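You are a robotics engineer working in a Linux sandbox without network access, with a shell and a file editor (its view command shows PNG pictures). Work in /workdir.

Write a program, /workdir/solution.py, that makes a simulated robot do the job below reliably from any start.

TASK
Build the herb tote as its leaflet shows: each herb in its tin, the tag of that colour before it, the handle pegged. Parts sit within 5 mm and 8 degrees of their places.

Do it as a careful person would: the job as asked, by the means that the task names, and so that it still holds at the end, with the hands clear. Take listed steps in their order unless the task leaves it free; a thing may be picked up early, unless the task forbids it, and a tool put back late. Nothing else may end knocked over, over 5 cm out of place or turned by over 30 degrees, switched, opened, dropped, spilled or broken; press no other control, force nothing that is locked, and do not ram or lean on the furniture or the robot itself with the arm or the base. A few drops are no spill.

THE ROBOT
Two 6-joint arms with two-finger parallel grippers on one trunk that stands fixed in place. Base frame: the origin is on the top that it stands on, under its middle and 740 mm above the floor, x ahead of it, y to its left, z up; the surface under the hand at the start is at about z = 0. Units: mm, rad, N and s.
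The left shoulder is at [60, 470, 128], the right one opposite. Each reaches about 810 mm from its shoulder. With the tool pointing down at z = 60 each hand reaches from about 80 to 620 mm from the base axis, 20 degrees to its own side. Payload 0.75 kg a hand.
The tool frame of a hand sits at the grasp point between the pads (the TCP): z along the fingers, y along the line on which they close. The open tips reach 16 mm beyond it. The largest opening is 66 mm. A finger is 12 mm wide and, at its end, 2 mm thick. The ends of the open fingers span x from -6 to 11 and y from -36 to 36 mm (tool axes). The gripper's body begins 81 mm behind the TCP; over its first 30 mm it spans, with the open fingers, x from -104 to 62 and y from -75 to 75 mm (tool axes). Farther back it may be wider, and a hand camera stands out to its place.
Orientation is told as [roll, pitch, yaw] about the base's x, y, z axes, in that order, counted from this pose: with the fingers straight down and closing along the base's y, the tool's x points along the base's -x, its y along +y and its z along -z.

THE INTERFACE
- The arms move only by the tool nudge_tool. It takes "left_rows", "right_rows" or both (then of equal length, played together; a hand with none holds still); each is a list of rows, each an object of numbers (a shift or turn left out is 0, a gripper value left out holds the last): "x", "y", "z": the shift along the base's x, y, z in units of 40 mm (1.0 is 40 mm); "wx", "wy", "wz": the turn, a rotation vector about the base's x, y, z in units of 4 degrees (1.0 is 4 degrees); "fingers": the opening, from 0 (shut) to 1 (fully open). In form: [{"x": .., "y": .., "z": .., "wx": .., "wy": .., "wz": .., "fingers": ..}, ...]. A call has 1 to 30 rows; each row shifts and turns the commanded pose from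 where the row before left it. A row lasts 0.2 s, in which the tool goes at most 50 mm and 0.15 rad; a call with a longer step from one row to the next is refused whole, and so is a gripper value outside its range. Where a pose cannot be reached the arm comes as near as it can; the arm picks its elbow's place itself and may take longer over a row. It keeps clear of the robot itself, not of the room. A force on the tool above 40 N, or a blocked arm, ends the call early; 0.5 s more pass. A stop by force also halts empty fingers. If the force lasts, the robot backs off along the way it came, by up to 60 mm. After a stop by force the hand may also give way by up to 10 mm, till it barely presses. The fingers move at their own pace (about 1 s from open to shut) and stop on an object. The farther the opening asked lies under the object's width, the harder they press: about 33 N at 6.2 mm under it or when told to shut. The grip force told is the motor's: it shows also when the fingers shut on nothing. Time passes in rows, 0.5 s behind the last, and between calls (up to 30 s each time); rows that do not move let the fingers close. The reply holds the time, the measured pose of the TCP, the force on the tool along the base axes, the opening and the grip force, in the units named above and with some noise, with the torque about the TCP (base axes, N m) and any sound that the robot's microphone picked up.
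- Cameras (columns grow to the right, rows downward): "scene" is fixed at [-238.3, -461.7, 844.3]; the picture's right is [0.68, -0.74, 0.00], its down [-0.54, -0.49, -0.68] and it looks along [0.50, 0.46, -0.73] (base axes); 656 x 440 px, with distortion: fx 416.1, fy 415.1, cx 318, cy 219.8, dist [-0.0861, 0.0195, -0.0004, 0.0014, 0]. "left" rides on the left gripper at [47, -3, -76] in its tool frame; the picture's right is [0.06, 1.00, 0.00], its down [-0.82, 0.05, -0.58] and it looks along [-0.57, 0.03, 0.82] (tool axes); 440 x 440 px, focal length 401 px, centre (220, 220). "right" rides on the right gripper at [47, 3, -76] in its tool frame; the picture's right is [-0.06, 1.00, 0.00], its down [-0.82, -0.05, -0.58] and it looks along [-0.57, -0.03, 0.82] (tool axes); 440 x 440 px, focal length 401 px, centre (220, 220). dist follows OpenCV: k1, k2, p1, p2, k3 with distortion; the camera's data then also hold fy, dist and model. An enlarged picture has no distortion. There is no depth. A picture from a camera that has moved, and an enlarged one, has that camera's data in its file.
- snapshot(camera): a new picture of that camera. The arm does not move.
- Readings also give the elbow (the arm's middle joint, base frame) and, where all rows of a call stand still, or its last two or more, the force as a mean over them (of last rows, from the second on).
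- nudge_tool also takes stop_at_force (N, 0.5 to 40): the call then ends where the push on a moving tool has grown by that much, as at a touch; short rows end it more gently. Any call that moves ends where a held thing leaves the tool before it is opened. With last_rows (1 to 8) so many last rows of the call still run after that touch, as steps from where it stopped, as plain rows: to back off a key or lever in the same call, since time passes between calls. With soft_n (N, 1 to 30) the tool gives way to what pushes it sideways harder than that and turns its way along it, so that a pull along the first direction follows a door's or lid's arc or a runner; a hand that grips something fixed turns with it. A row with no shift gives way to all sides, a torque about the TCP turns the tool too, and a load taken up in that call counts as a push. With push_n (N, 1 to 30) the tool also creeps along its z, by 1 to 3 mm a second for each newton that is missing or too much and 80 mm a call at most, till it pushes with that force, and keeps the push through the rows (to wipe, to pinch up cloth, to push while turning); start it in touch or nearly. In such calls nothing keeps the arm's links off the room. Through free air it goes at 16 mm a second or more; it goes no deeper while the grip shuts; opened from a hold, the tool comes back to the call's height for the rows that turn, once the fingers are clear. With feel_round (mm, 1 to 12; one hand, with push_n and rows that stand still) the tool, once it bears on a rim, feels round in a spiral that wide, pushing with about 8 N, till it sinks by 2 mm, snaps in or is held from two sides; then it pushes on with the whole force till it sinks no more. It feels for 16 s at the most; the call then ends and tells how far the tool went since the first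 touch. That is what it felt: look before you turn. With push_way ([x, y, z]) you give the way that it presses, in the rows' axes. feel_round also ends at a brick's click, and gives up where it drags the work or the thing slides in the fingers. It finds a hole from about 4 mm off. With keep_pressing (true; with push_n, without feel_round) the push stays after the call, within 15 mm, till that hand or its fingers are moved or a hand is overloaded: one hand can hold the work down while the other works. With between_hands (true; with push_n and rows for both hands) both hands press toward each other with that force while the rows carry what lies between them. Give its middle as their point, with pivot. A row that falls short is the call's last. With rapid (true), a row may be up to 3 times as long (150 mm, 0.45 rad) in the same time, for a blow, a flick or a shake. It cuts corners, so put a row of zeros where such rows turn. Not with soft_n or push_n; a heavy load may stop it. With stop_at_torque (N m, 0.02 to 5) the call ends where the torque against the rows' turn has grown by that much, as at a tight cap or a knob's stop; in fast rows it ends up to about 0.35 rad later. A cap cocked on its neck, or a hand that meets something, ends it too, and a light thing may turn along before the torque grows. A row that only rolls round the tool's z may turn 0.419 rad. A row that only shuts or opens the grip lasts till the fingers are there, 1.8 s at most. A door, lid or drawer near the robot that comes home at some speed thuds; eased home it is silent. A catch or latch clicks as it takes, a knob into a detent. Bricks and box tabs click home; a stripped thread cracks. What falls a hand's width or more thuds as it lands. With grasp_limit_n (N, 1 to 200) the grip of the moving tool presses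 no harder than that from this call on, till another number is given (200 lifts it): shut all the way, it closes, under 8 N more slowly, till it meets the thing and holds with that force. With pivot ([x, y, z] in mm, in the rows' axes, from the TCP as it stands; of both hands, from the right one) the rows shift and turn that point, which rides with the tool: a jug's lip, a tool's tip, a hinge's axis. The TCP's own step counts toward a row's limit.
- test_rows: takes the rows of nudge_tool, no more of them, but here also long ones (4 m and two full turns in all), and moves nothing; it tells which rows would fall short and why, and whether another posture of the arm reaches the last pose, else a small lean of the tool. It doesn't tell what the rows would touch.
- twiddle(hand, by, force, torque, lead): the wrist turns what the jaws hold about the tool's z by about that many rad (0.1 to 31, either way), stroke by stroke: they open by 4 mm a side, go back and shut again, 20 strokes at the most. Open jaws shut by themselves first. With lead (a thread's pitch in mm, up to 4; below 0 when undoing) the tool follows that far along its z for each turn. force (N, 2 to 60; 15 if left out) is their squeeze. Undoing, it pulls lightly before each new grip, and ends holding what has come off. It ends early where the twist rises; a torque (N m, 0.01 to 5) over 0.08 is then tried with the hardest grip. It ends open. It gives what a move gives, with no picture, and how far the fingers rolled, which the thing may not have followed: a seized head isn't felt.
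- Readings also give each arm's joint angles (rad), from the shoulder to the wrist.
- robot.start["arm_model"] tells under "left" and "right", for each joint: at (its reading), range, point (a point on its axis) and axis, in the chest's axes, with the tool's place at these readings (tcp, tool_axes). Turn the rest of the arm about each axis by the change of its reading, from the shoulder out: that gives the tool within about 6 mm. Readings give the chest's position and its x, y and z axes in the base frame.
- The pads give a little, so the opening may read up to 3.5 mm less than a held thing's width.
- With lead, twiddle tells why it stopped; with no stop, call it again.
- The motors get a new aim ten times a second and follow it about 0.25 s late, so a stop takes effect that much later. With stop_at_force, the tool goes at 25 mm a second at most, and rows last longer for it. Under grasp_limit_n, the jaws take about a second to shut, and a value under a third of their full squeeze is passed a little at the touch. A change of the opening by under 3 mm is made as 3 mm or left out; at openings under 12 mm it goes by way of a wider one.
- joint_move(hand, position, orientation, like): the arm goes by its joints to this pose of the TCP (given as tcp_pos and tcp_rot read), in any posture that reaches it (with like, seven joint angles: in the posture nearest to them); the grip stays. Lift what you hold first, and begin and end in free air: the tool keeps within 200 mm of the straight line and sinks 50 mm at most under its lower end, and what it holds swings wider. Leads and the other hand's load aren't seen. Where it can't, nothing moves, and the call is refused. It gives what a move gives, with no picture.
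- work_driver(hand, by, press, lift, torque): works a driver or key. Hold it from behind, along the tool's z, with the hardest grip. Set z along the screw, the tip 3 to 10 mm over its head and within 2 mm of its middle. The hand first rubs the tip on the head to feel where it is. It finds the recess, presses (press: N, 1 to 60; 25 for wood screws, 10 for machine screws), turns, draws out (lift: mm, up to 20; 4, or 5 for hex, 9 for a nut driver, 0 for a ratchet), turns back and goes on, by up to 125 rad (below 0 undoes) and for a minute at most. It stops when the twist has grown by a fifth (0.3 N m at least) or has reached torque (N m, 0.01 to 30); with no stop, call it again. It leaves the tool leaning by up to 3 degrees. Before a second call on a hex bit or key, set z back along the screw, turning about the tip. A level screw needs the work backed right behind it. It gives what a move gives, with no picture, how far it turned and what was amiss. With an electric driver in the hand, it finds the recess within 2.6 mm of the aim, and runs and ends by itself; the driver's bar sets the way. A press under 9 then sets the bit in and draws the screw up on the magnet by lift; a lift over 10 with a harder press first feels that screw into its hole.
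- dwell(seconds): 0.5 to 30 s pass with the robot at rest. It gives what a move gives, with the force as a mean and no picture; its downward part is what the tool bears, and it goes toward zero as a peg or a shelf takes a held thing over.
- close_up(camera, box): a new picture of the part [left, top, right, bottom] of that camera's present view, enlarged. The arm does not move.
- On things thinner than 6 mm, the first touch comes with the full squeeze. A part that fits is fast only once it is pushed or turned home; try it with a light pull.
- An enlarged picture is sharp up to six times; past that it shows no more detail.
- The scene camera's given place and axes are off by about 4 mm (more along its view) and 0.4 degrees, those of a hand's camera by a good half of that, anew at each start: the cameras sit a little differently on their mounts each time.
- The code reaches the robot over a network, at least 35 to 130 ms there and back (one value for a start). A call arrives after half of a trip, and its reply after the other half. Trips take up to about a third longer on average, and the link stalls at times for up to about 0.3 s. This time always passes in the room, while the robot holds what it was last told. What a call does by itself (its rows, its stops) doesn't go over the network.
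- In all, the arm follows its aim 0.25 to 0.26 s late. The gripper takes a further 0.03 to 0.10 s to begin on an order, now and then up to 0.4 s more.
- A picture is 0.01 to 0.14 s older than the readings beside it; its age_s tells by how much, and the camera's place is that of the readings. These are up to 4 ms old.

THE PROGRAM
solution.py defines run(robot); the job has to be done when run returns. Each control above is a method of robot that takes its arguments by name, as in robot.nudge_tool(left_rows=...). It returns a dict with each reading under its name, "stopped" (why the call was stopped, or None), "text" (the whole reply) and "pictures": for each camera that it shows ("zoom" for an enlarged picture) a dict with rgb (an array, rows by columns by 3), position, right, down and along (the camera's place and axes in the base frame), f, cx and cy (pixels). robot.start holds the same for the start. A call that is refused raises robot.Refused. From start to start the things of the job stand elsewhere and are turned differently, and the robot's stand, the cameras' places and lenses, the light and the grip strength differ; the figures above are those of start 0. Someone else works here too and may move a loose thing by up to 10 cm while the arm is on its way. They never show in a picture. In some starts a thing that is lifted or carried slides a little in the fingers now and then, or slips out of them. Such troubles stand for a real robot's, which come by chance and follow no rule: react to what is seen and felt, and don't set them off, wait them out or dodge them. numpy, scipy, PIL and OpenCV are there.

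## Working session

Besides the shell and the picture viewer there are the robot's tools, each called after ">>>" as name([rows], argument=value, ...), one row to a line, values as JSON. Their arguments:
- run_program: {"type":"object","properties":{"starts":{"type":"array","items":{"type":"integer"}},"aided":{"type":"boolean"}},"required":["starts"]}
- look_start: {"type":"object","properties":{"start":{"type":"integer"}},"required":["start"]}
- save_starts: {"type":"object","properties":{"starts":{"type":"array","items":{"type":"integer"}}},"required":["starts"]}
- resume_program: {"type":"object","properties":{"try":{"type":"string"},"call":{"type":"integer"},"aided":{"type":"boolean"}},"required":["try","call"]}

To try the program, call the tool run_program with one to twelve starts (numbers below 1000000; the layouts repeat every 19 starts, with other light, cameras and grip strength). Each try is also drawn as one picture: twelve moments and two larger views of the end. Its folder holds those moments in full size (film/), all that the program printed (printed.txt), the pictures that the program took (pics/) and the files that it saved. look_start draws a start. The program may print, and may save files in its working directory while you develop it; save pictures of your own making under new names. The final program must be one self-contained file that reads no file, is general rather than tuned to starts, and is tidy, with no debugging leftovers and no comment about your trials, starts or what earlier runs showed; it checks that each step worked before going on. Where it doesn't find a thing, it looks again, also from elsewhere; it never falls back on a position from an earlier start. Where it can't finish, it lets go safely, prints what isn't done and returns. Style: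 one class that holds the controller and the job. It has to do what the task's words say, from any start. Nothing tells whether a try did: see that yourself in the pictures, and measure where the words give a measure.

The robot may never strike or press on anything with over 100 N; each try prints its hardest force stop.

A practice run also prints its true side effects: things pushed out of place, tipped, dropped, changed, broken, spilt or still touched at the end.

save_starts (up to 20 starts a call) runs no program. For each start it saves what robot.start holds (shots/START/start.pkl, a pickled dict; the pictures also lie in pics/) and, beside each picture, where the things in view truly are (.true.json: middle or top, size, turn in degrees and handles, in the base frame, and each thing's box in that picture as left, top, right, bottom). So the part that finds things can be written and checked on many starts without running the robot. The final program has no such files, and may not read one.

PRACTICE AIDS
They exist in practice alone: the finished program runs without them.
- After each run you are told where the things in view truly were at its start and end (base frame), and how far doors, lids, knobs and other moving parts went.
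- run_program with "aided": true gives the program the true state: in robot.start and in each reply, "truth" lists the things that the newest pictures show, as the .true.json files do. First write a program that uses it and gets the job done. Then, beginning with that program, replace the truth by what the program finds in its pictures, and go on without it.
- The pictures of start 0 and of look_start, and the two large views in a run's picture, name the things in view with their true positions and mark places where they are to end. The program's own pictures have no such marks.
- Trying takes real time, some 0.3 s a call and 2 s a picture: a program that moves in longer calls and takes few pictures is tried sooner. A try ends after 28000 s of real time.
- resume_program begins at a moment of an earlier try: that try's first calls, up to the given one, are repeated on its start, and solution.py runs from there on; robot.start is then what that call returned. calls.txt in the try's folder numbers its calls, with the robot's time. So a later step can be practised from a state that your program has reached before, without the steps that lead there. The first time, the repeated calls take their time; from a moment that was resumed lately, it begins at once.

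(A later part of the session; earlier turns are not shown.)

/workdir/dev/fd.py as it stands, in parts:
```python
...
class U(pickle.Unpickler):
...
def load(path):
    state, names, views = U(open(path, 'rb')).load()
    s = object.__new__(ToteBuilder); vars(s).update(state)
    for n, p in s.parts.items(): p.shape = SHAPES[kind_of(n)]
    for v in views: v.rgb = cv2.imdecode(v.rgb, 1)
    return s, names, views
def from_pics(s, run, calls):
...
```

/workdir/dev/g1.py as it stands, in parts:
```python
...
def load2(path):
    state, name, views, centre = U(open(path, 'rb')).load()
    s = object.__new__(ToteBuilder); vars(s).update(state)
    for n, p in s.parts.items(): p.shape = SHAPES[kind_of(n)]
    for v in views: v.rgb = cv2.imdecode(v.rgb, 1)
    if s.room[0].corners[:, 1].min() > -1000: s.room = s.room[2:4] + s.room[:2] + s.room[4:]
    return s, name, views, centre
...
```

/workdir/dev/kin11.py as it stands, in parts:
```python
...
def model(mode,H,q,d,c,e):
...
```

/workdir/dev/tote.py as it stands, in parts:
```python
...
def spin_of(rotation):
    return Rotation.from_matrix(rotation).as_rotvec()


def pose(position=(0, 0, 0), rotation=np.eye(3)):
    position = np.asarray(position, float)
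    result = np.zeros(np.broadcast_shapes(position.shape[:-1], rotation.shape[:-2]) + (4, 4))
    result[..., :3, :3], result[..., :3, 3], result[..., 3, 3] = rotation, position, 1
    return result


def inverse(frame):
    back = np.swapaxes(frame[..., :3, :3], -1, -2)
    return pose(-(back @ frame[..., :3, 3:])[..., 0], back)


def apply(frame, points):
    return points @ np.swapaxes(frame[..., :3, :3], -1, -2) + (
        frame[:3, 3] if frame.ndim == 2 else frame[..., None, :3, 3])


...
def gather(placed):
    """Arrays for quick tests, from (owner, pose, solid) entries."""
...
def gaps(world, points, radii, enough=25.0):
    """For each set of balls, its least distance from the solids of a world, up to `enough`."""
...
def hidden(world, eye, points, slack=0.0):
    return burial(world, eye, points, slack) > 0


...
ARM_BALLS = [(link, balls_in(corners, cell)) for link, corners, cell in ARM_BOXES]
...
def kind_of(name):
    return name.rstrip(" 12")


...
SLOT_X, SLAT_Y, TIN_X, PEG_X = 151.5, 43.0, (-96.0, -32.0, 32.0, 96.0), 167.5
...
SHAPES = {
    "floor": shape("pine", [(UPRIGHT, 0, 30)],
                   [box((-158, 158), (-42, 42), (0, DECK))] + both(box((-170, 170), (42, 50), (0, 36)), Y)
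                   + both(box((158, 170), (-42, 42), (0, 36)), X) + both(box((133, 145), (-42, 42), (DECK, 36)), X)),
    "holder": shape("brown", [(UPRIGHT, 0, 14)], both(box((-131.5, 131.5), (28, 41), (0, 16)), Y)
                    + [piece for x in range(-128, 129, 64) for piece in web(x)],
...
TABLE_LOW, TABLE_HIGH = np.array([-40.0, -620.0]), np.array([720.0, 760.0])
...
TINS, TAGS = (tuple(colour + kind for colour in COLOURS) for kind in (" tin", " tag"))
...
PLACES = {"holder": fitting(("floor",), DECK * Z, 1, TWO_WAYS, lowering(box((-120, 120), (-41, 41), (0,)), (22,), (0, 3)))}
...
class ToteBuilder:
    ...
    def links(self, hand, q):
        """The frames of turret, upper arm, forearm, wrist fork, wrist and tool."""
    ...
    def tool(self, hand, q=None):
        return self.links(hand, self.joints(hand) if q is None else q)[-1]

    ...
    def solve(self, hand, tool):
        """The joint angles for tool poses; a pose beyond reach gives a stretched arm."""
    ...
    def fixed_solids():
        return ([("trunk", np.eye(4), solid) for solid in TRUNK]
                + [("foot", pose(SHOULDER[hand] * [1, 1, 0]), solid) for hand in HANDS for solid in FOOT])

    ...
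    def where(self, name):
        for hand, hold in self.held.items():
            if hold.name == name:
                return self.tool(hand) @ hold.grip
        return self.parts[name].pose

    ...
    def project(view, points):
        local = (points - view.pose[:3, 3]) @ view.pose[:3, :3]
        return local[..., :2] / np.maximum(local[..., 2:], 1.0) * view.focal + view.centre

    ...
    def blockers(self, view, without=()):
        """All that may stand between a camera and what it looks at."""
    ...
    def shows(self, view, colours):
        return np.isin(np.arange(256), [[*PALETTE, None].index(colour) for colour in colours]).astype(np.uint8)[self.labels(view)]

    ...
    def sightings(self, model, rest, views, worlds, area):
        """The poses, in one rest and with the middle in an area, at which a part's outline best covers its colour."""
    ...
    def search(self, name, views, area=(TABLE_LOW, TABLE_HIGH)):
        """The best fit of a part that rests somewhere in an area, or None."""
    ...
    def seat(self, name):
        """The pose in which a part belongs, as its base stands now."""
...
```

```bash
cd /workdir; for d in runs/02[5-8]_* runs/03[23]_*; do c=$(grep -c "robot's body\|other arm\|out of reach" $d/log.txt 2>/dev/null); [ "$c" != "0" ] && echo $d $c $(grep "out of reach" $d/log.txt | sed -E 's/.*\(row [0-9]+: ([^;]*);.*/\1/' | sort | uniq -c | tr '\n' ' ' | cut -c1-200) first $(grep -m1 "out of reach" $d/log.txt | awk '{print $1}'); done; cat dev/fd.py | head -60; cat dev/c2.py | head -20
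```

```text
runs/025_start20 5 5 the arm would meet the robot's body first 815
runs/025_start22 1 1 the arm would meet the robot's body first 1252
runs/025_start25 1 1 the arm would meet the robot's body first 850
runs/026_start22 18 15 joint 3 at its end (1 is at the shoulder) 1 joint 3, 5 at its end (1 is at the shoulder) 1 joint 6 at its end (1 is at the shoulder) 1 the arm is stretched first 157
runs/028_start20 1 1 the arm would meet the robot's body first 1387
runs/028_start24 1 1 the arm would meet the robot's body first 1000
runs/028_start27 1 1 the arm would meet the robot's body first 1062
runs/028_start32 1 1 the arm would meet the robot's body first 1088
runs/032_start58 1 1 the arm would meet the robot's body first 1354
runs/032_start61 1 1 the arm would meet the robot's body first 996
runs/033_start84 55 55 the arm would meet the robot's body first 1121
runs/033_start86 9 9 the arm would meet the other arm first 656
"""Offline replays of dumped measurements."""
import sys, pickle, glob, os, json, copy
sys.path.insert(0, '/workdir/dev')
import tote; from tote import *
sys.modules['solution'] = tote
np.set_printoptions(precision=1, suppress=True, linewidth=200)
class U(pickle.Unpickler):
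    def find_class(s, m, n):
        try: return super().find_class(m, n)
        except Exception: return getattr(tote, n)
def load(path):
    state, names, views = U(open(path, 'rb')).load()
    s = object.__new__(ToteBuilder); vars(s).update(state)
    for n, p in s.parts.items(): p.shape = SHAPES[kind_of(n)]
    for v in views: v.rgb = cv2.imdecode(v.rgb, 1)
    return s, names, views
def from_pics(s, run, calls):
    p = sorted(glob.glob(f'/workdir/runs/{run}/pics/*zoom.png'), key=lambda f: int(os.path.basename(f).split('_')[0]))
    c = [int(l.split()[0]) for l in open(f'/workdir/runs/{run}/calls.txt') if 'close_up' in l]
    m = dict(zip(c[-len(p):], p)); pics = []
    for call, cam in calls:
        j = json.load(open(m[call][:-3] + 'json')); j['rgb'] = cv2.imread(m[call])[..., ::-1]; pics.append((cam, j))
        if cam in HANDS: s.told[cam] = s.given_pose(j) @ inverse(s.given_mount[cam]); s.read[cam] = s.motors(cam, s.told[cam])
        pics[-1] = s.view_of(cam, j)
    return pics
def overlay(s, r, path='/workdir/view/a.png'):
    ims = []
    for k, v in enumerate(r.views):
        sc = 440 / v.rgb.shape[0]; im = cv2.resize(v.rgb[..., ::-1], None, fx=sc, fy=sc); m = r.marks.view == k
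        for p, a in zip((s.project(v, r.marks.points[m]) + .5) * sc, r.agreement[m]): cv2.circle(im, (int(p[0]), int(p[1])), 1, (0, 255, 0) if a > .3 else (0, 0, 255), -1)
        ims.append(im)
    im = np.hstack(ims)
    if path: cv2.imwrite(path, im)
    return im
def ends(s, frame=None):
    e = apply(inverse(s.seat('handle')) @ (s.where('handle') if frame is None else frame), PEG_HOLES); return e[np.argsort(e[:, 0])]
from fd import *
run='032_start70'
s=object.__new__(ToteBuilder); vars(s).update(U(open(f'/workdir/runs/{run}/ck_slat_2.pkl','rb')).load())
for n,p in s.parts.items(): p.shape=SHAPES[kind_of(n)]
views=from_pics(s,run,list(zip([1062, 1063, 1064, 1067, 1071, 1073],['scene','left','right','right','right','right'])))[1:]
import time; t=time.time()
print(s.measure(['slat 2',*BOARDS,'floor'],views), time.time()-t); print(apply(inverse(s.seat('slat 2'))@s.where('slat 2'),np.outer((-151,151),X)), s.fits('slat 2'))
```

```bash
cd /workdir/dev; sed -n '1118,1123p' ../runs/033_start84/calls.txt | cut -c1-200; cat > k1.py <<'E'
from fd import *
def state(run):
    s=object.__new__(ToteBuilder); vars(s).update(U(open(f'/workdir/runs/{run}/ck_stock.pkl','rb')).load())
    for n,p in s.parts.items(): p.shape=SHAPES[kind_of(n)]
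    return s
for run,hand,call in [('033_start84','right',1110),('033_start84','right',1220),('033_start86','',656),('032_start58','',1354),('032_start61','',996),('028_start20','',1387),('028_start24','',1000),('028_start27','',1062),('028_start32','',1088),('025_start20','',815),('025_start22','',1252),('025_start25','',850)]:
    L=open(f'/workdir/runs/{run}/log.txt').read().split('\n')
    k=[i for i,l in enumerate(L) if 'out of reach' in l][0]
    print(run,L[k][:190]); print('    prev:',[l.strip()[:70] for l in L[:k] if '>' in l.split()[2:3]][-1:], '| next:', L[k+1][:100])
s=state('033_start84')
L=[l for l in open('/workdir/runs/033_start84/calls.txt') if 'close_up' in l and 1099<int(l.split()[0])<1111]; print(L)
n=[int(l.split()[0]) for l in L if 'right' in l][0]
from_pics(s,'033_start84',[(n,'right')])
for dz in (0,-10,-15,-20,-30,-45):
    t=pose(dz*Z)@s.tool('right'); q=s.solve('right',t); fr=s.links('right',q)
    w=gather([e for e in s.fixed_solids() if e[0]=='trunk'])
    print(dz,t[:3,3],t[:3,2],q.round(2),'wrist',fr[3][:3,3],[ (link,float(gaps(w,apply(fr[link],b[:,:3])[None],b[:,3],99)[0].round())) for link,b in ARM_BALLS if link>1])
E
python3 k1.py
```

```text
1118 2021.6 s nudge_tool
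1119 2022.6 s nudge_tool
1120 2023.6 s nudge_tool
1121 2024.7 s nudge_tool
1122 2025.7 s nudge_tool
1123 2026.7 s nudge_tool
033_start84 1121  144    !! nudge_tool None right hand out of reach, approached as far as the arm can: row 2 (row 2: the arm would meet the robot's body; short by 3.0 mm and 0.0 rad)
    prev: ['1099  142   > insert slat 2 right  0.40'] | next: 1121  144    peck [-0.4  0.7  6.8] [-0.6  0.6  2.6] F [ 0.4 -0.8  1.1]
033_start84 1121  144    !! nudge_tool None right hand out of reach, approached as far as the arm can: row 2 (row 2: the arm would meet the robot's body; short by 3.0 mm and 0.0 rad)
    prev: ['1099  142   > insert slat 2 right  0.40'] | next: 1121  144    peck [-0.4  0.7  6.8] [-0.6  0.6  2.6] F [ 0.4 -0.8  1.1]
033_start86  656   75     !! nudge_tool None left hand out of reach, approached as far as the arm can: row 21 (row 21: the arm would meet the other arm; short by 6.0 mm and 0.052 rad)
    prev: ['651   74   > insert white tin right  0.40'] | next:  656   75     travel failed left [-0.57, 0.62, 1.16, -1.45, 1.29, -1.79] clear [19.9 25. ]
032_start58 1354  121    !! nudge_tool None left hand out of reach, approached as far as the arm can: row 1 (row 1: the arm would meet the robot's body; short by 4.0 mm and 0.035 rad)
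    prev: ['1343  121  > pick yellow tag left'] | next: 1354  121   settle left = 4.01
032_start61  996  108     !! nudge_tool None left hand out of reach, approached as far as the arm can: row 13 (row 13: the arm would meet the robot's body; short by 5.0 mm and 0.0 rad) | the left forear
    prev: ['993  108    > let_go left'] | next:  997  108   !! nudge_tool None the left forearm leant on something, up to 6 N
028_start20 1387  120   !! nudge_tool None left hand out of reach, approached as far as the arm can: row 18 (row 18: the arm would meet the robot's body; short by 5.0 mm and 0.035 rad)
    prev: ['1377  120  > locate yellow tag'] | next: 1387  120   travel failed left [-1.77, 0.15, 2.1, 0.01, 1.59, -1.9] clear [25. 25.]
028_start24 1000   98   !! nudge_tool None left hand out of reach, approached as far as the arm can: row 14 (row 14: the arm would meet the robot's body; short by 5.0 mm and 0.087 rad)
    prev: ['992   97  > locate blue tag'] | next: 1000   98   travel failed left [0.21, -0.07, 2.47, -0.44, 1.48, 1.08] clear [25. 25.]
028_start27 1062  102   !! nudge_tool None left hand out of reach, approached as far as the arm can: row 12 (row 12: the arm would meet the robot's body; short by 1.0 mm and 0.087 rad)
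    prev: ['1054  102  > locate blue tag'] | next: 1062  102   travel failed left [-0.99, -0.17, 2.62, 1.31, 1.04, 2.19] clear [20.1 25. ]
028_start32 1088  100   !! nudge_tool None left hand out of reach, approached as far as the arm can: row 21 (row 21: the arm would meet the robot's body; short by 1.0 mm and 0.07 rad)
    prev: ['1082   99  > locate pink tag'] | next: 1088  100   travel failed left [0.43, 0.08, 2.31, -0.66, 1.45, -2.19] clear [25. 25.]
025_start20  815   84   !! nudge_tool None right hand out of reach, approached as far as the arm can: row 18 (row 18: the arm would meet the robot's body; short by 2.0 mm and 0.07 rad)
    prev: ['807   84  > locate parsley'] | next:  815   84   travel failed right [1.79, -0.31, 2.42, -0.81, 1.39, 0.37] clear [25. 25.]
025_start22 1252  121   !! nudge_tool None left hand out of reach, approached as far as the arm can: row 24 (row 24: the arm would meet the robot's body; short by 2.0 mm and 0.07 rad)
    prev: ['1244  121  > locate yellow tag'] | next: 1252  121   travel failed left [-1.61, 0.05, 2.31, 0.25, 1.67, -0.58] clear [25. 25.]
025_start25  850   91   !! nudge_tool None right hand out of reach, approached as far as the arm can: row 27 (row 27: the arm would meet the robot's body; short by 3.0 mm and 0.052 rad)
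    prev: ['843   90  > locate parsley'] | next:  850   91   travel failed right [1.43, 0.07, 2.5, -0.51, 1.76, 1.13] clear [25. 25.]
['1101 1991.8 s close_up\n', '1102 1991.9 s close_up\n', '1103 1992.0 s close_up\n', '1105 1998.3 s close_up\n', '1107 2001.8 s close_up\n', '1110 2011.3 s close_up\n']Traceback (most recent call last):
  File "/workdir/dev/k1.py", line 12, in <module>
    n=[int(l.split()[0]) for l in L if 'right' in l][0]
      ~~~~~~~~~~~~~~~~~~~~~~~~~~~~~~~~~~~~~~~~~~~~~~^^^
IndexError: list index out of range
```

```bash
cd /workdir/dev; cat > k1.py <<'E'
from fd import *
np.set_printoptions(precision=2)
def state(run,ck='stock'):
    s=object.__new__(ToteBuilder); vars(s).update(U(open(f'/workdir/runs/{run}/ck_{ck}.pkl','rb')).load())
    for n,p in s.parts.items(): p.shape=SHAPES[kind_of(n)]
    return s
if __name__=='__main__':
  s=state('033_start84')
  from_pics(s,'033_start84',[(1103,'right')])
  for dz in (0,-10,-15,-20,-30,-45):
    t=pose(dz*Z)@s.tool('right'); q=s.solve('right',t); fr=s.links('right',q)
    for who in ('trunk','foot'):
      w=gather([e for e in s.fixed_solids() if e[0]==who])
      print(who,dz,t[:3,3],t[:3,2],q.round(2),'wrist',fr[3][:3,3],[ (link,float(gaps(w,apply(fr[link],b[:,:3])[None],b[:,3],99)[0].round())) for link,b in ARM_BALLS if link>1])
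  print(s.tool('right')); print(apply(s.tool('right'),np.array([[-112,0,-112.],[0,75,-80],[0,-75,-80]])))
E
python3 k1.py; cd ..;  awk '$1>=990 && $1<=1000' runs/032_start61/log.txt | cut -c1-330
```

```text
trunk 0 [178.22 -74.3  119.39] [ 0.83  0.55 -0.01] [ 1.74  0.36  2.34 -1.95  1.38  1.16] wrist [  11.81 -184.85  121.68] [(2, 99.0), (2, 99.0), (3, 99.0), (4, 80.0), (5, 75.0), (5, 90.0), (5, 99.0), (5, 5.0), (5, 51.0)]
foot 0 [178.22 -74.3  119.39] [ 0.83  0.55 -0.01] [ 1.74  0.36  2.34 -1.95  1.38  1.16] wrist [  11.81 -184.85  121.68] [(2, 99.0), (2, 99.0), (3, 99.0), (4, 99.0), (5, 99.0), (5, 99.0), (5, 99.0), (5, 99.0), (5, 99.0)]
trunk -10 [178.22 -74.3  109.39] [ 0.83  0.55 -0.01] [ 1.74  0.39  2.34 -1.95  1.4   1.19] wrist [  11.81 -184.85  111.68] [(2, 99.0), (2, 99.0), (3, 98.0), (4, 79.0), (5, 70.0), (5, 90.0), (5, 99.0), (5, 5.0), (5, 51.0)]
foot -10 [178.22 -74.3  109.39] [ 0.83  0.55 -0.01] [ 1.74  0.39  2.34 -1.95  1.4   1.19] wrist [  11.81 -184.85  111.68] [(2, 99.0), (2, 99.0), (3, 99.0), (4, 99.0), (5, 99.0), (5, 99.0), (5, 99.0), (5, 99.0), (5, 99.0)]
trunk -15 [178.22 -74.3  104.39] [ 0.83  0.55 -0.01] [ 1.74  0.41  2.34 -1.95  1.4   1.21] wrist [  11.81 -184.85  106.68] [(2, 99.0), (2, 99.0), (3, 98.0), (4, 76.0), (5, 70.0), (5, 90.0), (5, 99.0), (5, 5.0), (5, 51.0)]
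foot -15 [178.22 -74.3  104.39] [ 0.83  0.55 -0.01] [ 1.74  0.41  2.34 -1.95  1.4   1.21] wrist [  11.81 -184.85  106.68] [(2, 99.0), (2, 99.0), (3, 99.0), (4, 99.0), (5, 99.0), (5, 99.0), (5, 99.0), (5, 99.0), (5, 99.0)]
trunk -20 [178.22 -74.3   99.39] [ 0.83  0.55 -0.01] [ 1.74  0.43  2.33 -1.96  1.41  1.22] wrist [  11.81 -184.85  101.68] [(2, 99.0), (2, 99.0), (3, 98.0), (4, 74.0), (5, 70.0), (5, 90.0), (5, 99.0), (5, 5.0), (5, 51.0)]
foot -20 [178.22 -74.3   99.39] [ 0.83  0.55 -0.01] [ 1.74  0.43  2.33 -1.96  1.41  1.22] wrist [  11.81 -184.85  101.68] [(2, 99.0), (2, 99.0), (3, 99.0), (4, 99.0), (5, 99.0), (5, 99.0), (5, 99.0), (5, 99.0), (5, 99.0)]
trunk -30 [178.22 -74.3   89.39] [ 0.83  0.55 -0.01] [ 1.74  0.46  2.33 -1.96  1.42  1.25] wrist [  11.81 -184.85   91.68] [(2, 99.0), (2, 99.0), (3, 98.0), (4, 74.0), (5, 70.0), (5, 90.0), (5, 99.0), (5, 5.0), (5, 48.0)]
foot -30 [178.22 -74.3   89.39] [ 0.83  0.55 -0.01] [ 1.74  0.46  2.33 -1.96  1.42  1.25] wrist [  11.81 -184.85   91.68] [(2, 99.0), (2, 99.0), (3, 99.0), (4, 99.0), (5, 99.0), (5, 99.0), (5, 99.0), (5, 99.0), (5, 99.0)]
trunk -45 [178.22 -74.3   74.39] [ 0.83  0.55 -0.01] [ 1.74  0.52  2.32 -1.97  1.44  1.29] wrist [  11.81 -184.85   76.68] [(2, 99.0), (2, 99.0), (3, 95.0), (4, 74.0), (5, 70.0), (5, 90.0), (5, 99.0), (5, -2.0), (5, 44.0)]
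foot -45 [178.22 -74.3   74.39] [ 0.83  0.55 -0.01] [ 1.74  0.52  2.32 -1.97  1.44  1.29] wrist [  11.81 -184.85   76.68] [(2, 99.0), (2, 99.0), (3, 99.0), (4, 99.0), (5, 99.0), (5, 99.0), (5, 99.0), (5, 99.0), (5, 99.0)]
[[  0.55  -0.01   0.83 178.22]
 [ -0.83  -0.01   0.55 -74.3 ]
 [ -0.    -1.    -0.01 119.39]
 [  0.     0.     0.     1.  ]]
[[  22.96  -42.97  120.81]
 [ 110.82 -118.96   45.31]
 [ 112.35 -118.16  195.3 ]]
 992  108    advance short -0.5 err [ 0.6  0.  -0.6 -0.3 -0.2 -0.3] F [3.  3.8 4.4] w 66.0
 992  108    settle right = 0.80
 993  108    fingers right 0.0 -> 42.5 10.7
 993  108    > let_go left
 996  108     !! nudge_tool None left hand out of reach, approached as far as the arm can: row 13 (row 13: the arm would meet the robot's body; short by 5.0 mm and 0.0 rad) | the left forearm leant on something, up to 4 N
 997  108   !! nudge_tool None the left forearm leant on something, up to 6 N
```

```bash
cd /workdir; awk '$1>=2380 && $1<=2720' runs/033_start84/log.txt | grep -v -E "settle|peck|advance" | sed -E 's/\[floor.*//' | cut -c1-170 | head -64; echo ======; awk '$1>=2215 && $1<=2300' runs/033_start82/log.txt | grep -v -E "settle|peck|advance" | cut -c1-230 | head -40
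```

```text
2388  214    fit#189 slr [yellow tag s0.70 n238 d[-0.1  0.3 -2.6  0.5  0.3  0.5]] [slat 2 s0.76 n127 d[-0.1 -0.2 -0.4  0.   0.1  0. ]] 
2395  214    fit#190 slr [yellow tag s0.71 n228 d[ 0.1  0.1 -0.3 -0.4 -0.3 -0.1]] [slat 2 s0.76 n129 d[ 0.2 -0.1 -0.1 -0.   0.1  0. ]] 
2399  215    fit#191 slr [yellow tag s0.71 n218 d[ 0.   0.2 -0.1  0.2  0.2 -0.3]] [slat 2 s0.78 n128 d[-0.1  0.1  0.1  0.   0.1 -0. ]] 
2399  215   < insert True
2399  215   > let_go right
2401  215    fingers right 60.0 -> 59.8 0.1
2402  215  > is_home yellow tag
2424  216   fit#192 slrrrrlll [yellow tag s0.73 n877 d[ 0.8 -2.2  0.7  1.6 -2.6  0.1]] [slat 2 s0.79 n481 d[ 0.1 -0.1 -0.3  0.  -0.  -0. ]] 
2424  216   misfit yellow tag = 2.40 0.05
2424  216  < is_home True
2424  216  CHECKPOINT yellow tag 2424
2424  216  > locate white tag
2455  216   JOINTS right [0.243, -0.644, 0.0, 1.628, -0.068, 1.82, 1.78] [0.16, -0.634, 1.635, -0.041, 1.8, 1.71]
2457  216   JOINTS right [0.543, -0.602, 0.0, 1.888, 0.571, 1.515, 0.836] [0.478, -0.596, 1.894, 0.59, 1.54, 0.779]
2494  227   find white tag False
2494  227  TROUBLE white tag it was not found
2494  227  > locate white tag
2531  228   JOINTS right [0.342, -0.637, 0.0, 1.927, 0.581, 1.614, 0.421] [0.279, -0.626, 1.931, 0.594, 1.636, 0.361]
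2569  243   find white tag False
2569  243  TROUBLE white tag it was not found
2569  243  > locate white tag
2600  243   JOINTS right [-0.14, -0.569, 0.0, 1.477, -0.079, 2.103, -0.663] [-0.195, -0.55, 1.479, -0.068, 2.08, -0.71]
2604  243   JOINTS right [0.918, -0.405, 0.0, 1.531, 0.129, 1.785, 0.599] [0.866, -0.416, 1.551, 0.14, 1.782, 0.551]
2643  254   find white tag False
2643  254  TROUBLE white tag it was not found
2643  254  > locate white tag
2681  255   JOINTS right [0.583, -0.517, 0.0, 1.731, 0.532, 1.525, 0.934] [0.522, -0.514, 1.74, 0.555, 1.544, 0.881]
2718  268   find white tag True [197.8 398.8  16.3] up [-0.  -0.5  0.9]
======
2221  243   fit#237 srrr [white tag s0.72 n351 d[-0.4  0.4  0.5 -0.1  0.9 -0.1]] [slat 2 s0.72 n237 d[-0.4 -0.1  0.5  0.1 -0.2 -0. ]] [floor s0.63 n760 d[-0.5 -0.1  0.9 -0.2 -0.1 -0.1]]
2221  243   misfit white tag = 3.13 0.03
2221  243  < is_home True
2221  243  > is_home peg 1
2227  244   fit#238 sll [peg 1 s0.79 n94 d[-0.8 -0.8 -0.9 -0.5  0.1  0. ]] [handle s0.63 n367 d[-0.1 -0.2 -1.   0.1  0.   0.2]] [floor s0.55 n145 d[-0.8 -0.4  0.2 -0.  -0.  -0.2]]
2227  244   misfit peg 1 = 0.40 0.01
2227  244  < is_home True
2227  244  > is_home peg 2
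2231  245   fit#239 sr [peg 2 s0.76 n88 d[ 0.1  0.7  1.1 -0.3 -1.2  0. ]] [handle s0.61 n204 d[-0.4  1.2  0.3 -0.3 -0.2  0.2]] [floor s0.51 n112 d[-0.4  0.   0.1 -0.  -0.   0. ]]
2231  245   misfit peg 2 = 0.78 0.01
2231  245  < is_home True
2231  245  > locate blue tag
2235  245   fit#240 srl [blue tag s0.78 n194 d[-0.6 -0.   0.7 -0.   0.2  0.1]]
2235  245  misfit blue tag = 3.66 0.05
2235  245  > is_home blue tag
2246  246   fit#241 slrlll [blue tag s0.73 n477 d[ 0.5 -0.6 -0.1 -0.   0.  -0.1]] [slat 2 s0.78 n303 d[ 1.  -0.2  0.1  0.1  0.   0.2]] [floor s0.69 n792 d[ 0.9 -0.4 -0.1  0.1  0.1  0.1]]
2246  246   misfit blue tag = 3.81 0.05
2246  246  < is_home False
2246  246  TROUBLE blue tag it did not come to rest in its place
2246  246  > locate blue tag
2249  246   fit#242 slr [blue tag s0.75 n197 d[-0.6  0.4  0.5  0.4 -0.   0.1]]
2249  246  misfit blue tag = 3.76 0.05
2249  246  > is_home blue tag
2258  247   fit#243 slrlll [blue tag s0.72 n514 d[ 1.  -0.3 -0.5 -0.3  0.2 -0.2]] [slat 2 s0.76 n337 d[ 0.5  0.2 -0.1 -0.   0.2  0. ]] [floor s0.66 n1025 d[ 0.3 -0.2 -0.2 -0.   0.2 -0.1]]
2258  247   misfit blue tag = 3.97 0.05
2258  247  < is_home False
2258  247  TROUBLE blue tag it did not come to rest in its place
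2258  247  > locate blue tag
2264  247   fit#244 slrl [blue tag s0.72 n246 d[-0.6  0.2 -0.3 -0.1 -0.4  0.1]]
2264  247  misfit blue tag = 3.78 0.05
2264  247  > is_home blue tag
2274  248   fit#245 slrlll [blue tag s0.73 n450 d[ 0.   0.7  0.5 -0.2  0.1  0. ]] [slat 2 s0.76 n313 d[-0.6  1.3  0.4 -0.   0.   0. ]] [floor s0.68 n879 d[-0.6  0.8  0.6 -0.   0.1  0. ]]
2274  248   misfit blue tag = 4.22 0.05
2274  248  < is_home False
2274  248  TROUBLE blue tag it did not come to rest in its place
2274  248  > locate blue tag
2279  248   fit#246 slrl [blue tag s0.75 n297 d[-0.5 -0.2  0.1  0.1 -0.1  0. ]]
2279  248  misfit blue tag = 4.56 0.05
2279  249  plan blue tag give 0 (3.7, ['left w44 k0.0 at[ 0. -2. 12.] z[ 0.   0.3 -0.9]'])
2279  249  > pick blue tag left 
```

```bash
cd /workdir/dev; cat > k2.py <<'E'
from k1 import *
np.set_printoptions(precision=1)
R=[]
for d in sorted(glob.glob('/workdir/runs/03[23]_*')):
    run=d.split('/')[-1]; s=state(run)
    line=f"{run} shift {s.shift['left']} {s.shift['right']} missing {[n for n in PLACES if n not in s.parts]}"
    if os.path.exists(d+'/ck_peg_2.pkl'):
        s=state(run,'peg_2')
        a=[apply(inverse(s.seat(t))@s.where(t),SHAPES[t].middle)-SHAPES[t].middle for t in TAGS]
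        b=[apply(inverse(s.where('floor'))@s.where(t),SHAPES[t].middle)-x*X for t,x in zip(TAGS,TIN_X)]
        r=[np.degrees(spin_of((inverse(s.seat(t))@s.where(t))[:3,:3])) for t in TAGS]
        R+=list(np.c_[a,b,r]); line+=' x '+str(np.array(a)[:,0])
    print(line)
R=np.array(R); print(R.mean(0),R.std(0),R.min(0),R.max(0),sep='\n')
E
python3 k2.py; ls ../runs/033_start84/dumps; cat g1.py | head -30; cat ../src/35_survey.py | sed -n 1,60p
```

```text
032_start57 shift [ 2.4  0.7 -3.6] [ 1.  -3.1 -2.2] missing [] x [-2.   1.5  0.7  2.4]
032_start58 shift [-0.6  0.5  2.5] [6.3 2.4 1. ] missing [] x [1.8 3.1 1.1 3.9]
032_start59 shift [ 0.4 -0.5 -1. ] [-2.1 -3.9  0.6] missing [] x [-0.   1.2  0.3  0.4]
032_start60 shift [2.9 0.5 3.5] [-6.   3.2  1.7] missing [] x [ 1.3  0.2  0.9 -0.1]
032_start61 shift [-2.5  0.8 -0.1] [4.9 6.7 0. ] missing [] x [-1.  -2.6  1.9  2.3]
032_start63 shift [ 1.3 -1.7  1.8] [-2.6 -1.6  0.4] missing []
032_start66 shift [-1.4 -0.3  1.6] [-3.2 -3.1  4.2] missing ['pink tag']
032_start68 shift [7.2 2.2 5.9] [-3.4 -0.2  5. ] missing [] x [ 1.5 -3.  -0.3  0.4]
032_start70 shift [-3.5  1.5  2.6] [ 4.  -0.6  3.6] missing [] x [-4.   0.8  1.2 -1.9]
032_start73 shift [ 2.9  5.4 -0.8] [-2.1  3.2 -2.8] missing [] x [ 1.4 -1.8 -0.7 -2.2]
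032_start74 shift [-8.   0.8  0.1] [1.7 0.3 2.7] missing [] x [-0.3  1.   3.8  0.4]
032_start75 shift [ 6.7 -3.9  3.3] [-6.1 -0.2  3.7] missing [] x [-0.7 -3.9 -4.   0. ]
033_start77 shift [-0.2 -2.3  0.1] [ 6.  -2.2 -0.9] missing [] x [ 0.6  1.1 -0.3 -0. ]
033_start80 shift [-2.2 -0.4  1.1] [3.  4.4 1. ] missing ['white tag'] x [ 0.  -0.6 -0.7  0.3]
033_start81 shift [-3.6 -1.3  0.3] [-3.1  0.5  2.9] missing [] x [-1.1  0.8  0.7  0.5]
033_start82 shift [ 1.7 -0.4  0. ] [-2.  -0.3 -0.1] missing [] x [ 3.5  0.5 -1.4  3.4]
033_start83 shift [-3.2 -4.3  4.4] [9.3 3.  8.4] missing [] x [-0.7 -1.6 -1.4 -2.4]
033_start84 shift [ 2.2 -3.6 -4.7] [ 7.4 -8.5 -3.1] missing ['white tag'] x [ 0.1  2.3  2.1 -0.5]
033_start85 shift [-3.3  1.2  0.3] [-1.6 -2.1  2.9] missing [] x [ 0.4 -0.2  2.   0.4]
033_start86 shift [-4.2  5.1 -1. ] [-2.4  1.2 -4.5] missing [] x [-1.6  1.2  1.8  2.8]
033_start88 shift [ 1.7  1.  -0.7] [-3.6  2.6 -0.3] missing []
033_start89 shift [-1.6  0.  -0.6] [ 2.5 -1.1 -0.1] missing [] x [ 1.8  2.   2.3 -0.9]
033_start90 shift [ 1.2 -2.4 -0.3] [-0.4 -4.4  3.1] missing [] x [-2.4 -1.6  1.   0. ]
033_start91 shift [-0.4  0.4  1.8] [2.3 4.4 1.1] missing [] x [-0.6  3.   0.9 -1.3]
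[  0.2  -0.3   1.3   1.1 -42.1  89.8   1.1  -0.1  -0. ]
[1.7 0.6 1.2 5.5 1.3 1.2 1.4 0.5 0.4]
[ -4.   -2.    0.2  -4.  -44.7  88.3  -1.5  -4.6  -0.6]
[  3.9   0.8  11.7  25.4 -39.7  98.9   3.6   0.3   1.6]
find130_peg_2.pkl
find201_peg_2.pkl
find201_white_tag.pkl
find2494_white_tag.pkl
find2569_white_tag.pkl
find2643_white_tag.pkl
find2718_white_tag.pkl
"""Offline: the search for fallen parts on dumped views. g1.py k/n [kind]"""
from fd import *
from ds import NAMES
import time
def load2(path):
    state, name, views, centre = U(open(path, 'rb')).load()
    s = object.__new__(ToteBuilder); vars(s).update(state)
    for n, p in s.parts.items(): p.shape = SHAPES[kind_of(n)]
    for v in views: v.rgb = cv2.imdecode(v.rgb, 1)
    if s.room[0].corners[:, 1].min() > -1000: s.room = s.room[2:4] + s.room[:2] + s.room[4:]
    return s, name, views, centre
def true_of(s, name):
    c = {}
    for t in s.seen_true:
        if NAMES.get(t['name'], t['name'].replace(' herb', '').replace(' plug', '')) == kind_of(name): c[tuple(np.round(np.array(t['centre']) / 5))] = t
    c = [t for t in c.values() if not any(kind_of(n) == kind_of(name) and np.linalg.norm(s.middle(n) - t['centre']) < 6 for n in s.parts)]
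    return c
def draw(s, name, P, views, text, at=None):
    m = SHAPES[kind_of(name)]; mid = apply(P, m.middle) if at is None else np.array(at); ims = []
    order = sorted(views, key=lambda v: np.linalg.norm((s.project(v, mid) - v.centre) / v.size) + 0.3 * (v.camera == 'scene'))[:2]
    for v in order:
        c = s.project(v, mid); r = 0.6 * m.size.max() * v.focal / apply(inverse(v.pose), mid)[2] + 8; k = 100 / r
        im = cv2.warpAffine(v.rgb[..., ::-1], np.array([[k, 0, 100 - k * c[0]], [0, k, 100 - k * c[1]]]), (200, 200), flags=cv2.INTER_CUBIC); im = (255 * (im / 255) ** 0.75).astype(np.uint8)
        if P is not None:
            pts = s.edges_seen(m, P, v, gather([('t', pose(-999 * Z), TRUNK[0])]))[0]
            for p in (s.project(v, pts) - c) * k + 100: cv2.circle(im, (int(p[0]), int(p[1])), 0, (255, 255, 0), -1)
        ims.append(im)
    im = np.hstack(ims); cv2.putText(im, text, (3, 12), 0, 0.4, (0, 255, 255), 1); return im
if __name__ == '__main__':
    k, n = map(int, sys.argv[1].split('/')); os.makedirs('/workdir/view/g', exist_ok=True)
    # ---------------------------------------------------------------- first look and calibration

    def rest(self, hand):
        """Takes an empty hand out of the way."""
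        if hand not in self.held and np.abs(self.joints(hand) - REST[hand]).max() > 0.1:
            self.travel(hand, REST[hand])

    def rise(self):
        """Brings both hands from their start to above all that may stand on the table."""
        for hand in HANDS:
            raised = self.joints(hand) + np.outer(np.arange(0.1, 0.7, 0.05), [0, -1, 0.1, 0, 0.4, 0])
            high = self.tool(hand, raised)[:, 2, 3] > 335
            self.follow(hand, [raised[high.argmax() if high.any() else -1]])
        self.room = list(UNSEEN)
        for hand in HANDS:
            self.rest(hand)

    def table_pictures(self, scatter=0.0):
        """Pictures of the whole table: from above by both hands, and by the fixed camera in enlarged windows."""
        views = []
        for hand in HANDS:
            world, balls = self.obstacles(hand), hand_balls(FULL_OPENING)
            spots = SURVEY * [1, SIDE[hand], 1, 1, SIDE[hand]] + scatter * self.random.uniform(-1, 1, SURVEY.shape)
            for spot in spots:
                q = self.aiming(hand, spot[:3], np.r_[spot[3:], 0], np.radians(np.arange(-180, 180, 10)))
                q = q[(self.leeway(hand, q) > 0.03) & (self.clearance(hand, q, world, balls) > 15)]
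                if len(q) and self.travel(hand, q[np.argmin(np.abs(q - self.joints(hand)) @ SWING)]):
                    views.append(self.look(hand))
            self.rest(hand)
        patch = box((-165, 165), (-125, 125), (0, 60))
        views += [self.look_at("scene", patch + (x, y, 0)) for x in (190, 520) for y in range(-400, 700, 250)]
        return [view for view in views if view]

    def leaflet_pictures(self):
        views = []
        for hand in HANDS:
            for q in self.leaflet_postures(hand, self.obstacles(hand), hand_balls(FULL_OPENING)):
                if self.travel(hand, q):
                    views.append(self.look(hand, (45, 45, 395, 395)))
            self.rest(hand)
        return views + [view for view in [self.look_at("scene", LEAFLET_ZONE + box((-80, 80), (-260, 300), (-130, 130)))] if view]

    def leaflet_postures(self, hand, world, balls, count=10):
        """Postures, as unlike as can be, in which the hand's camera faces the leaflet."""
        eyes = self.random.uniform((100, -450, 280), (560, 500, 620), (9000, 3))
        away = np.linalg.norm(eyes - LEAFLET_ZONE, axis=1)
        eyes = eyes[(away > 330) & (away < 560) & (unit(eyes - LEAFLET_ZONE) @ LEAFLET_FACING > 0.68)]
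        q = self.aiming(hand, eyes, LEAFLET_ZONE, self.random.uniform(-np.pi, np.pi, len(eyes)))
        q = q[(self.leeway(hand, q) > 0.08) & (q[:, 4] > 0.6) & (np.abs(q[:, 2] - 1.55) < 0.8)][:500]
        q = q[self.clearance(hand, q, world, balls) > 20]
        chosen = [q[0]]
        while len(chosen) <= count:
            distance = np.linalg.norm((q[:, None] - chosen) * [1.5, 1.5, 1.2, 1, 1.2, 0.6], axis=-1)
            chosen.append(q[distance.min(1).argmax()])
        chosen, tour = chosen[1:], [self.joints(hand)]
        while chosen:
            tour.append(chosen.pop(np.argmin(np.abs(chosen - tour[-1]) @ SWING)))
        return tour[1:]

    def leaflet_matches(self, views):
```

```bash
cd /workdir/dev; cat > k3.py <<'E'
from g1 import *
rows=[]
for f,at in (('033_start84/dumps/find201_white_tag',[197.8,398.8,16.3]),('033_start84/dumps/find2494_white_tag',[197.8,398.8,16.3]),('033_start80/dumps/'+[x[:-4] for x in sorted(os.listdir('/workdir/runs/033_start80/dumps')) if 'white' in x][0],None)):
    s,name,views,centre=load2(f'/workdir/runs/{f}.pkl')
    if at is None:
        from k1 import state
        import re
        l=[l for l in open('/workdir/runs/033_start80/log.txt') if 'find white tag' in l]; print(l)
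        at=[float(x) for x in re.search(r'\[(.*?)\]',[x for x in l if 'True' in x][0]).group(1).split()]
    at=np.array(at); ims=[]
    for v in views:
        c=s.project(v,at)
        if not ((c>0)&(c<v.size)).all(): continue
        r=70*v.focal/apply(inverse(v.pose),at)[2]; k=70/r; M=np.array([[k,0,70-k*c[0]],[0,k,70-k*c[1]]])
        im=cv2.warpAffine(v.rgb[...,::-1],M,(140,140)); m=cv2.warpAffine(s.shows(v,['white'])*255,M,(140,140))
        if hidden(s.blockers(v,[name]),v.pose[:3,3],at[None],-1.5)[0]: cv2.putText(im,'hid',(3,12),0,0.4,(0,255,255),1)
        ims.append(np.vstack([im,np.dstack([m]*3)]))
    rows.append(np.hstack((ims+[ims[0]*0]*14)[:14])); print(f,len(views),len(ims))
    W=[s.blockers(v,[name]) for v in views]
    print([(round(float(c),2),apply(fr,SHAPES[name].middle)[:2].round().tolist()) for c,fr in s.sightings(SHAPES[name],SHAPES[name].rests[0],views,W,(TABLE_LOW,TABLE_HIGH))])
    print('local',[(round(float(c),2),apply(fr,SHAPES[name].middle)[:2].round().tolist()) for c,fr in s.sightings(SHAPES[name],SHAPES[name].rests[0],views,W,(at[:2]-30,at[:2]+30))])
    b=s.search(name,views,(at[:2]-30,at[:2]+30)); print(b and (b.support,b.merit,b.seen,b.cover,apply(b.pose,b.model.middle)))
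cv2.imwrite('/workdir/view/a.png',np.vstack(rows))
E
OMP_NUM_THREADS=1 python3 k3.py
```

```text
033_start84/dumps/find201_white_tag 75 19
[(0.42, [-40.0, 550.0]), (0.38, [335.0, -238.0]), (0.29, [538.0, -228.0]), (0.26, [122.0, -360.0]), (0.25, [348.0, -282.0]), (0.25, [200.0, 398.0]), (0.24, [145.0, 575.0]), (0.24, [-40.0, 20.0]), (0.23, [408.0, 555.0]), (0.22, [25.0, 582.0]), (0.21, [198.0, 575.0]), (0.21, [92.0, 590.0])]
local [(0.25, [202.0, 398.0]), (0.1, [180.0, 416.0])]
(np.float64(0.27885974844156314), np.float64(0.022100040493207036), np.int64(1584), np.float64(0.09978309273719788), array([191.95, 410.39,  24.44]))
033_start84/dumps/find2494_white_tag 37 8
[(0.39, [145.0, 585.0]), (0.39, [-40.0, 552.0]), (0.35, [22.0, 590.0]), (0.3, [285.0, 222.0]), (0.3, [52.0, 582.0]), (0.29, [188.0, 582.0]), (0.27, [182.0, -392.0]), (0.24, [-10.0, 62.0]), (0.24, [82.0, 590.0]), (0.23, [52.0, 82.0]), (0.23, [538.0, -230.0]), (0.23, [288.0, 280.0])]
local [(0.22, [197.0, 398.0])]
None
[' 132   46  find white tag False\n', ' 206   82  find white tag False\n', '1493  176   find white tag True [623.6 344.3   8.2] up [ 0.  -0.7 -0.7]\n', '1503  178   find white tag True [624.5 344.1   7.4] up [ 0.  -0.7 -0.7]\n']
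033_start80/dumps/find1493_white_tag 38 10
[(0.58, [625.0, 345.0]), (0.4, [288.0, 410.0]), (0.33, [278.0, 350.0]), (0.32, [705.0, 652.0]), (0.32, [-8.0, 45.0]), (0.28, [290.0, 378.0]), (0.28, [22.0, 50.0]), (0.28, [235.0, 415.0]), (0.27, [712.0, 685.0]), (0.25, [398.0, 662.0]), (0.25, [675.0, 648.0]), (0.25, [720.0, 622.0])]
local [(0.58, [623.0, 344.0])]
(np.float64(0.7673572616406698), np.float64(0.2891779235885264), np.int64(478), np.float64(0.5771207809448242), array([623.87, 344.27,   8.59]))
```

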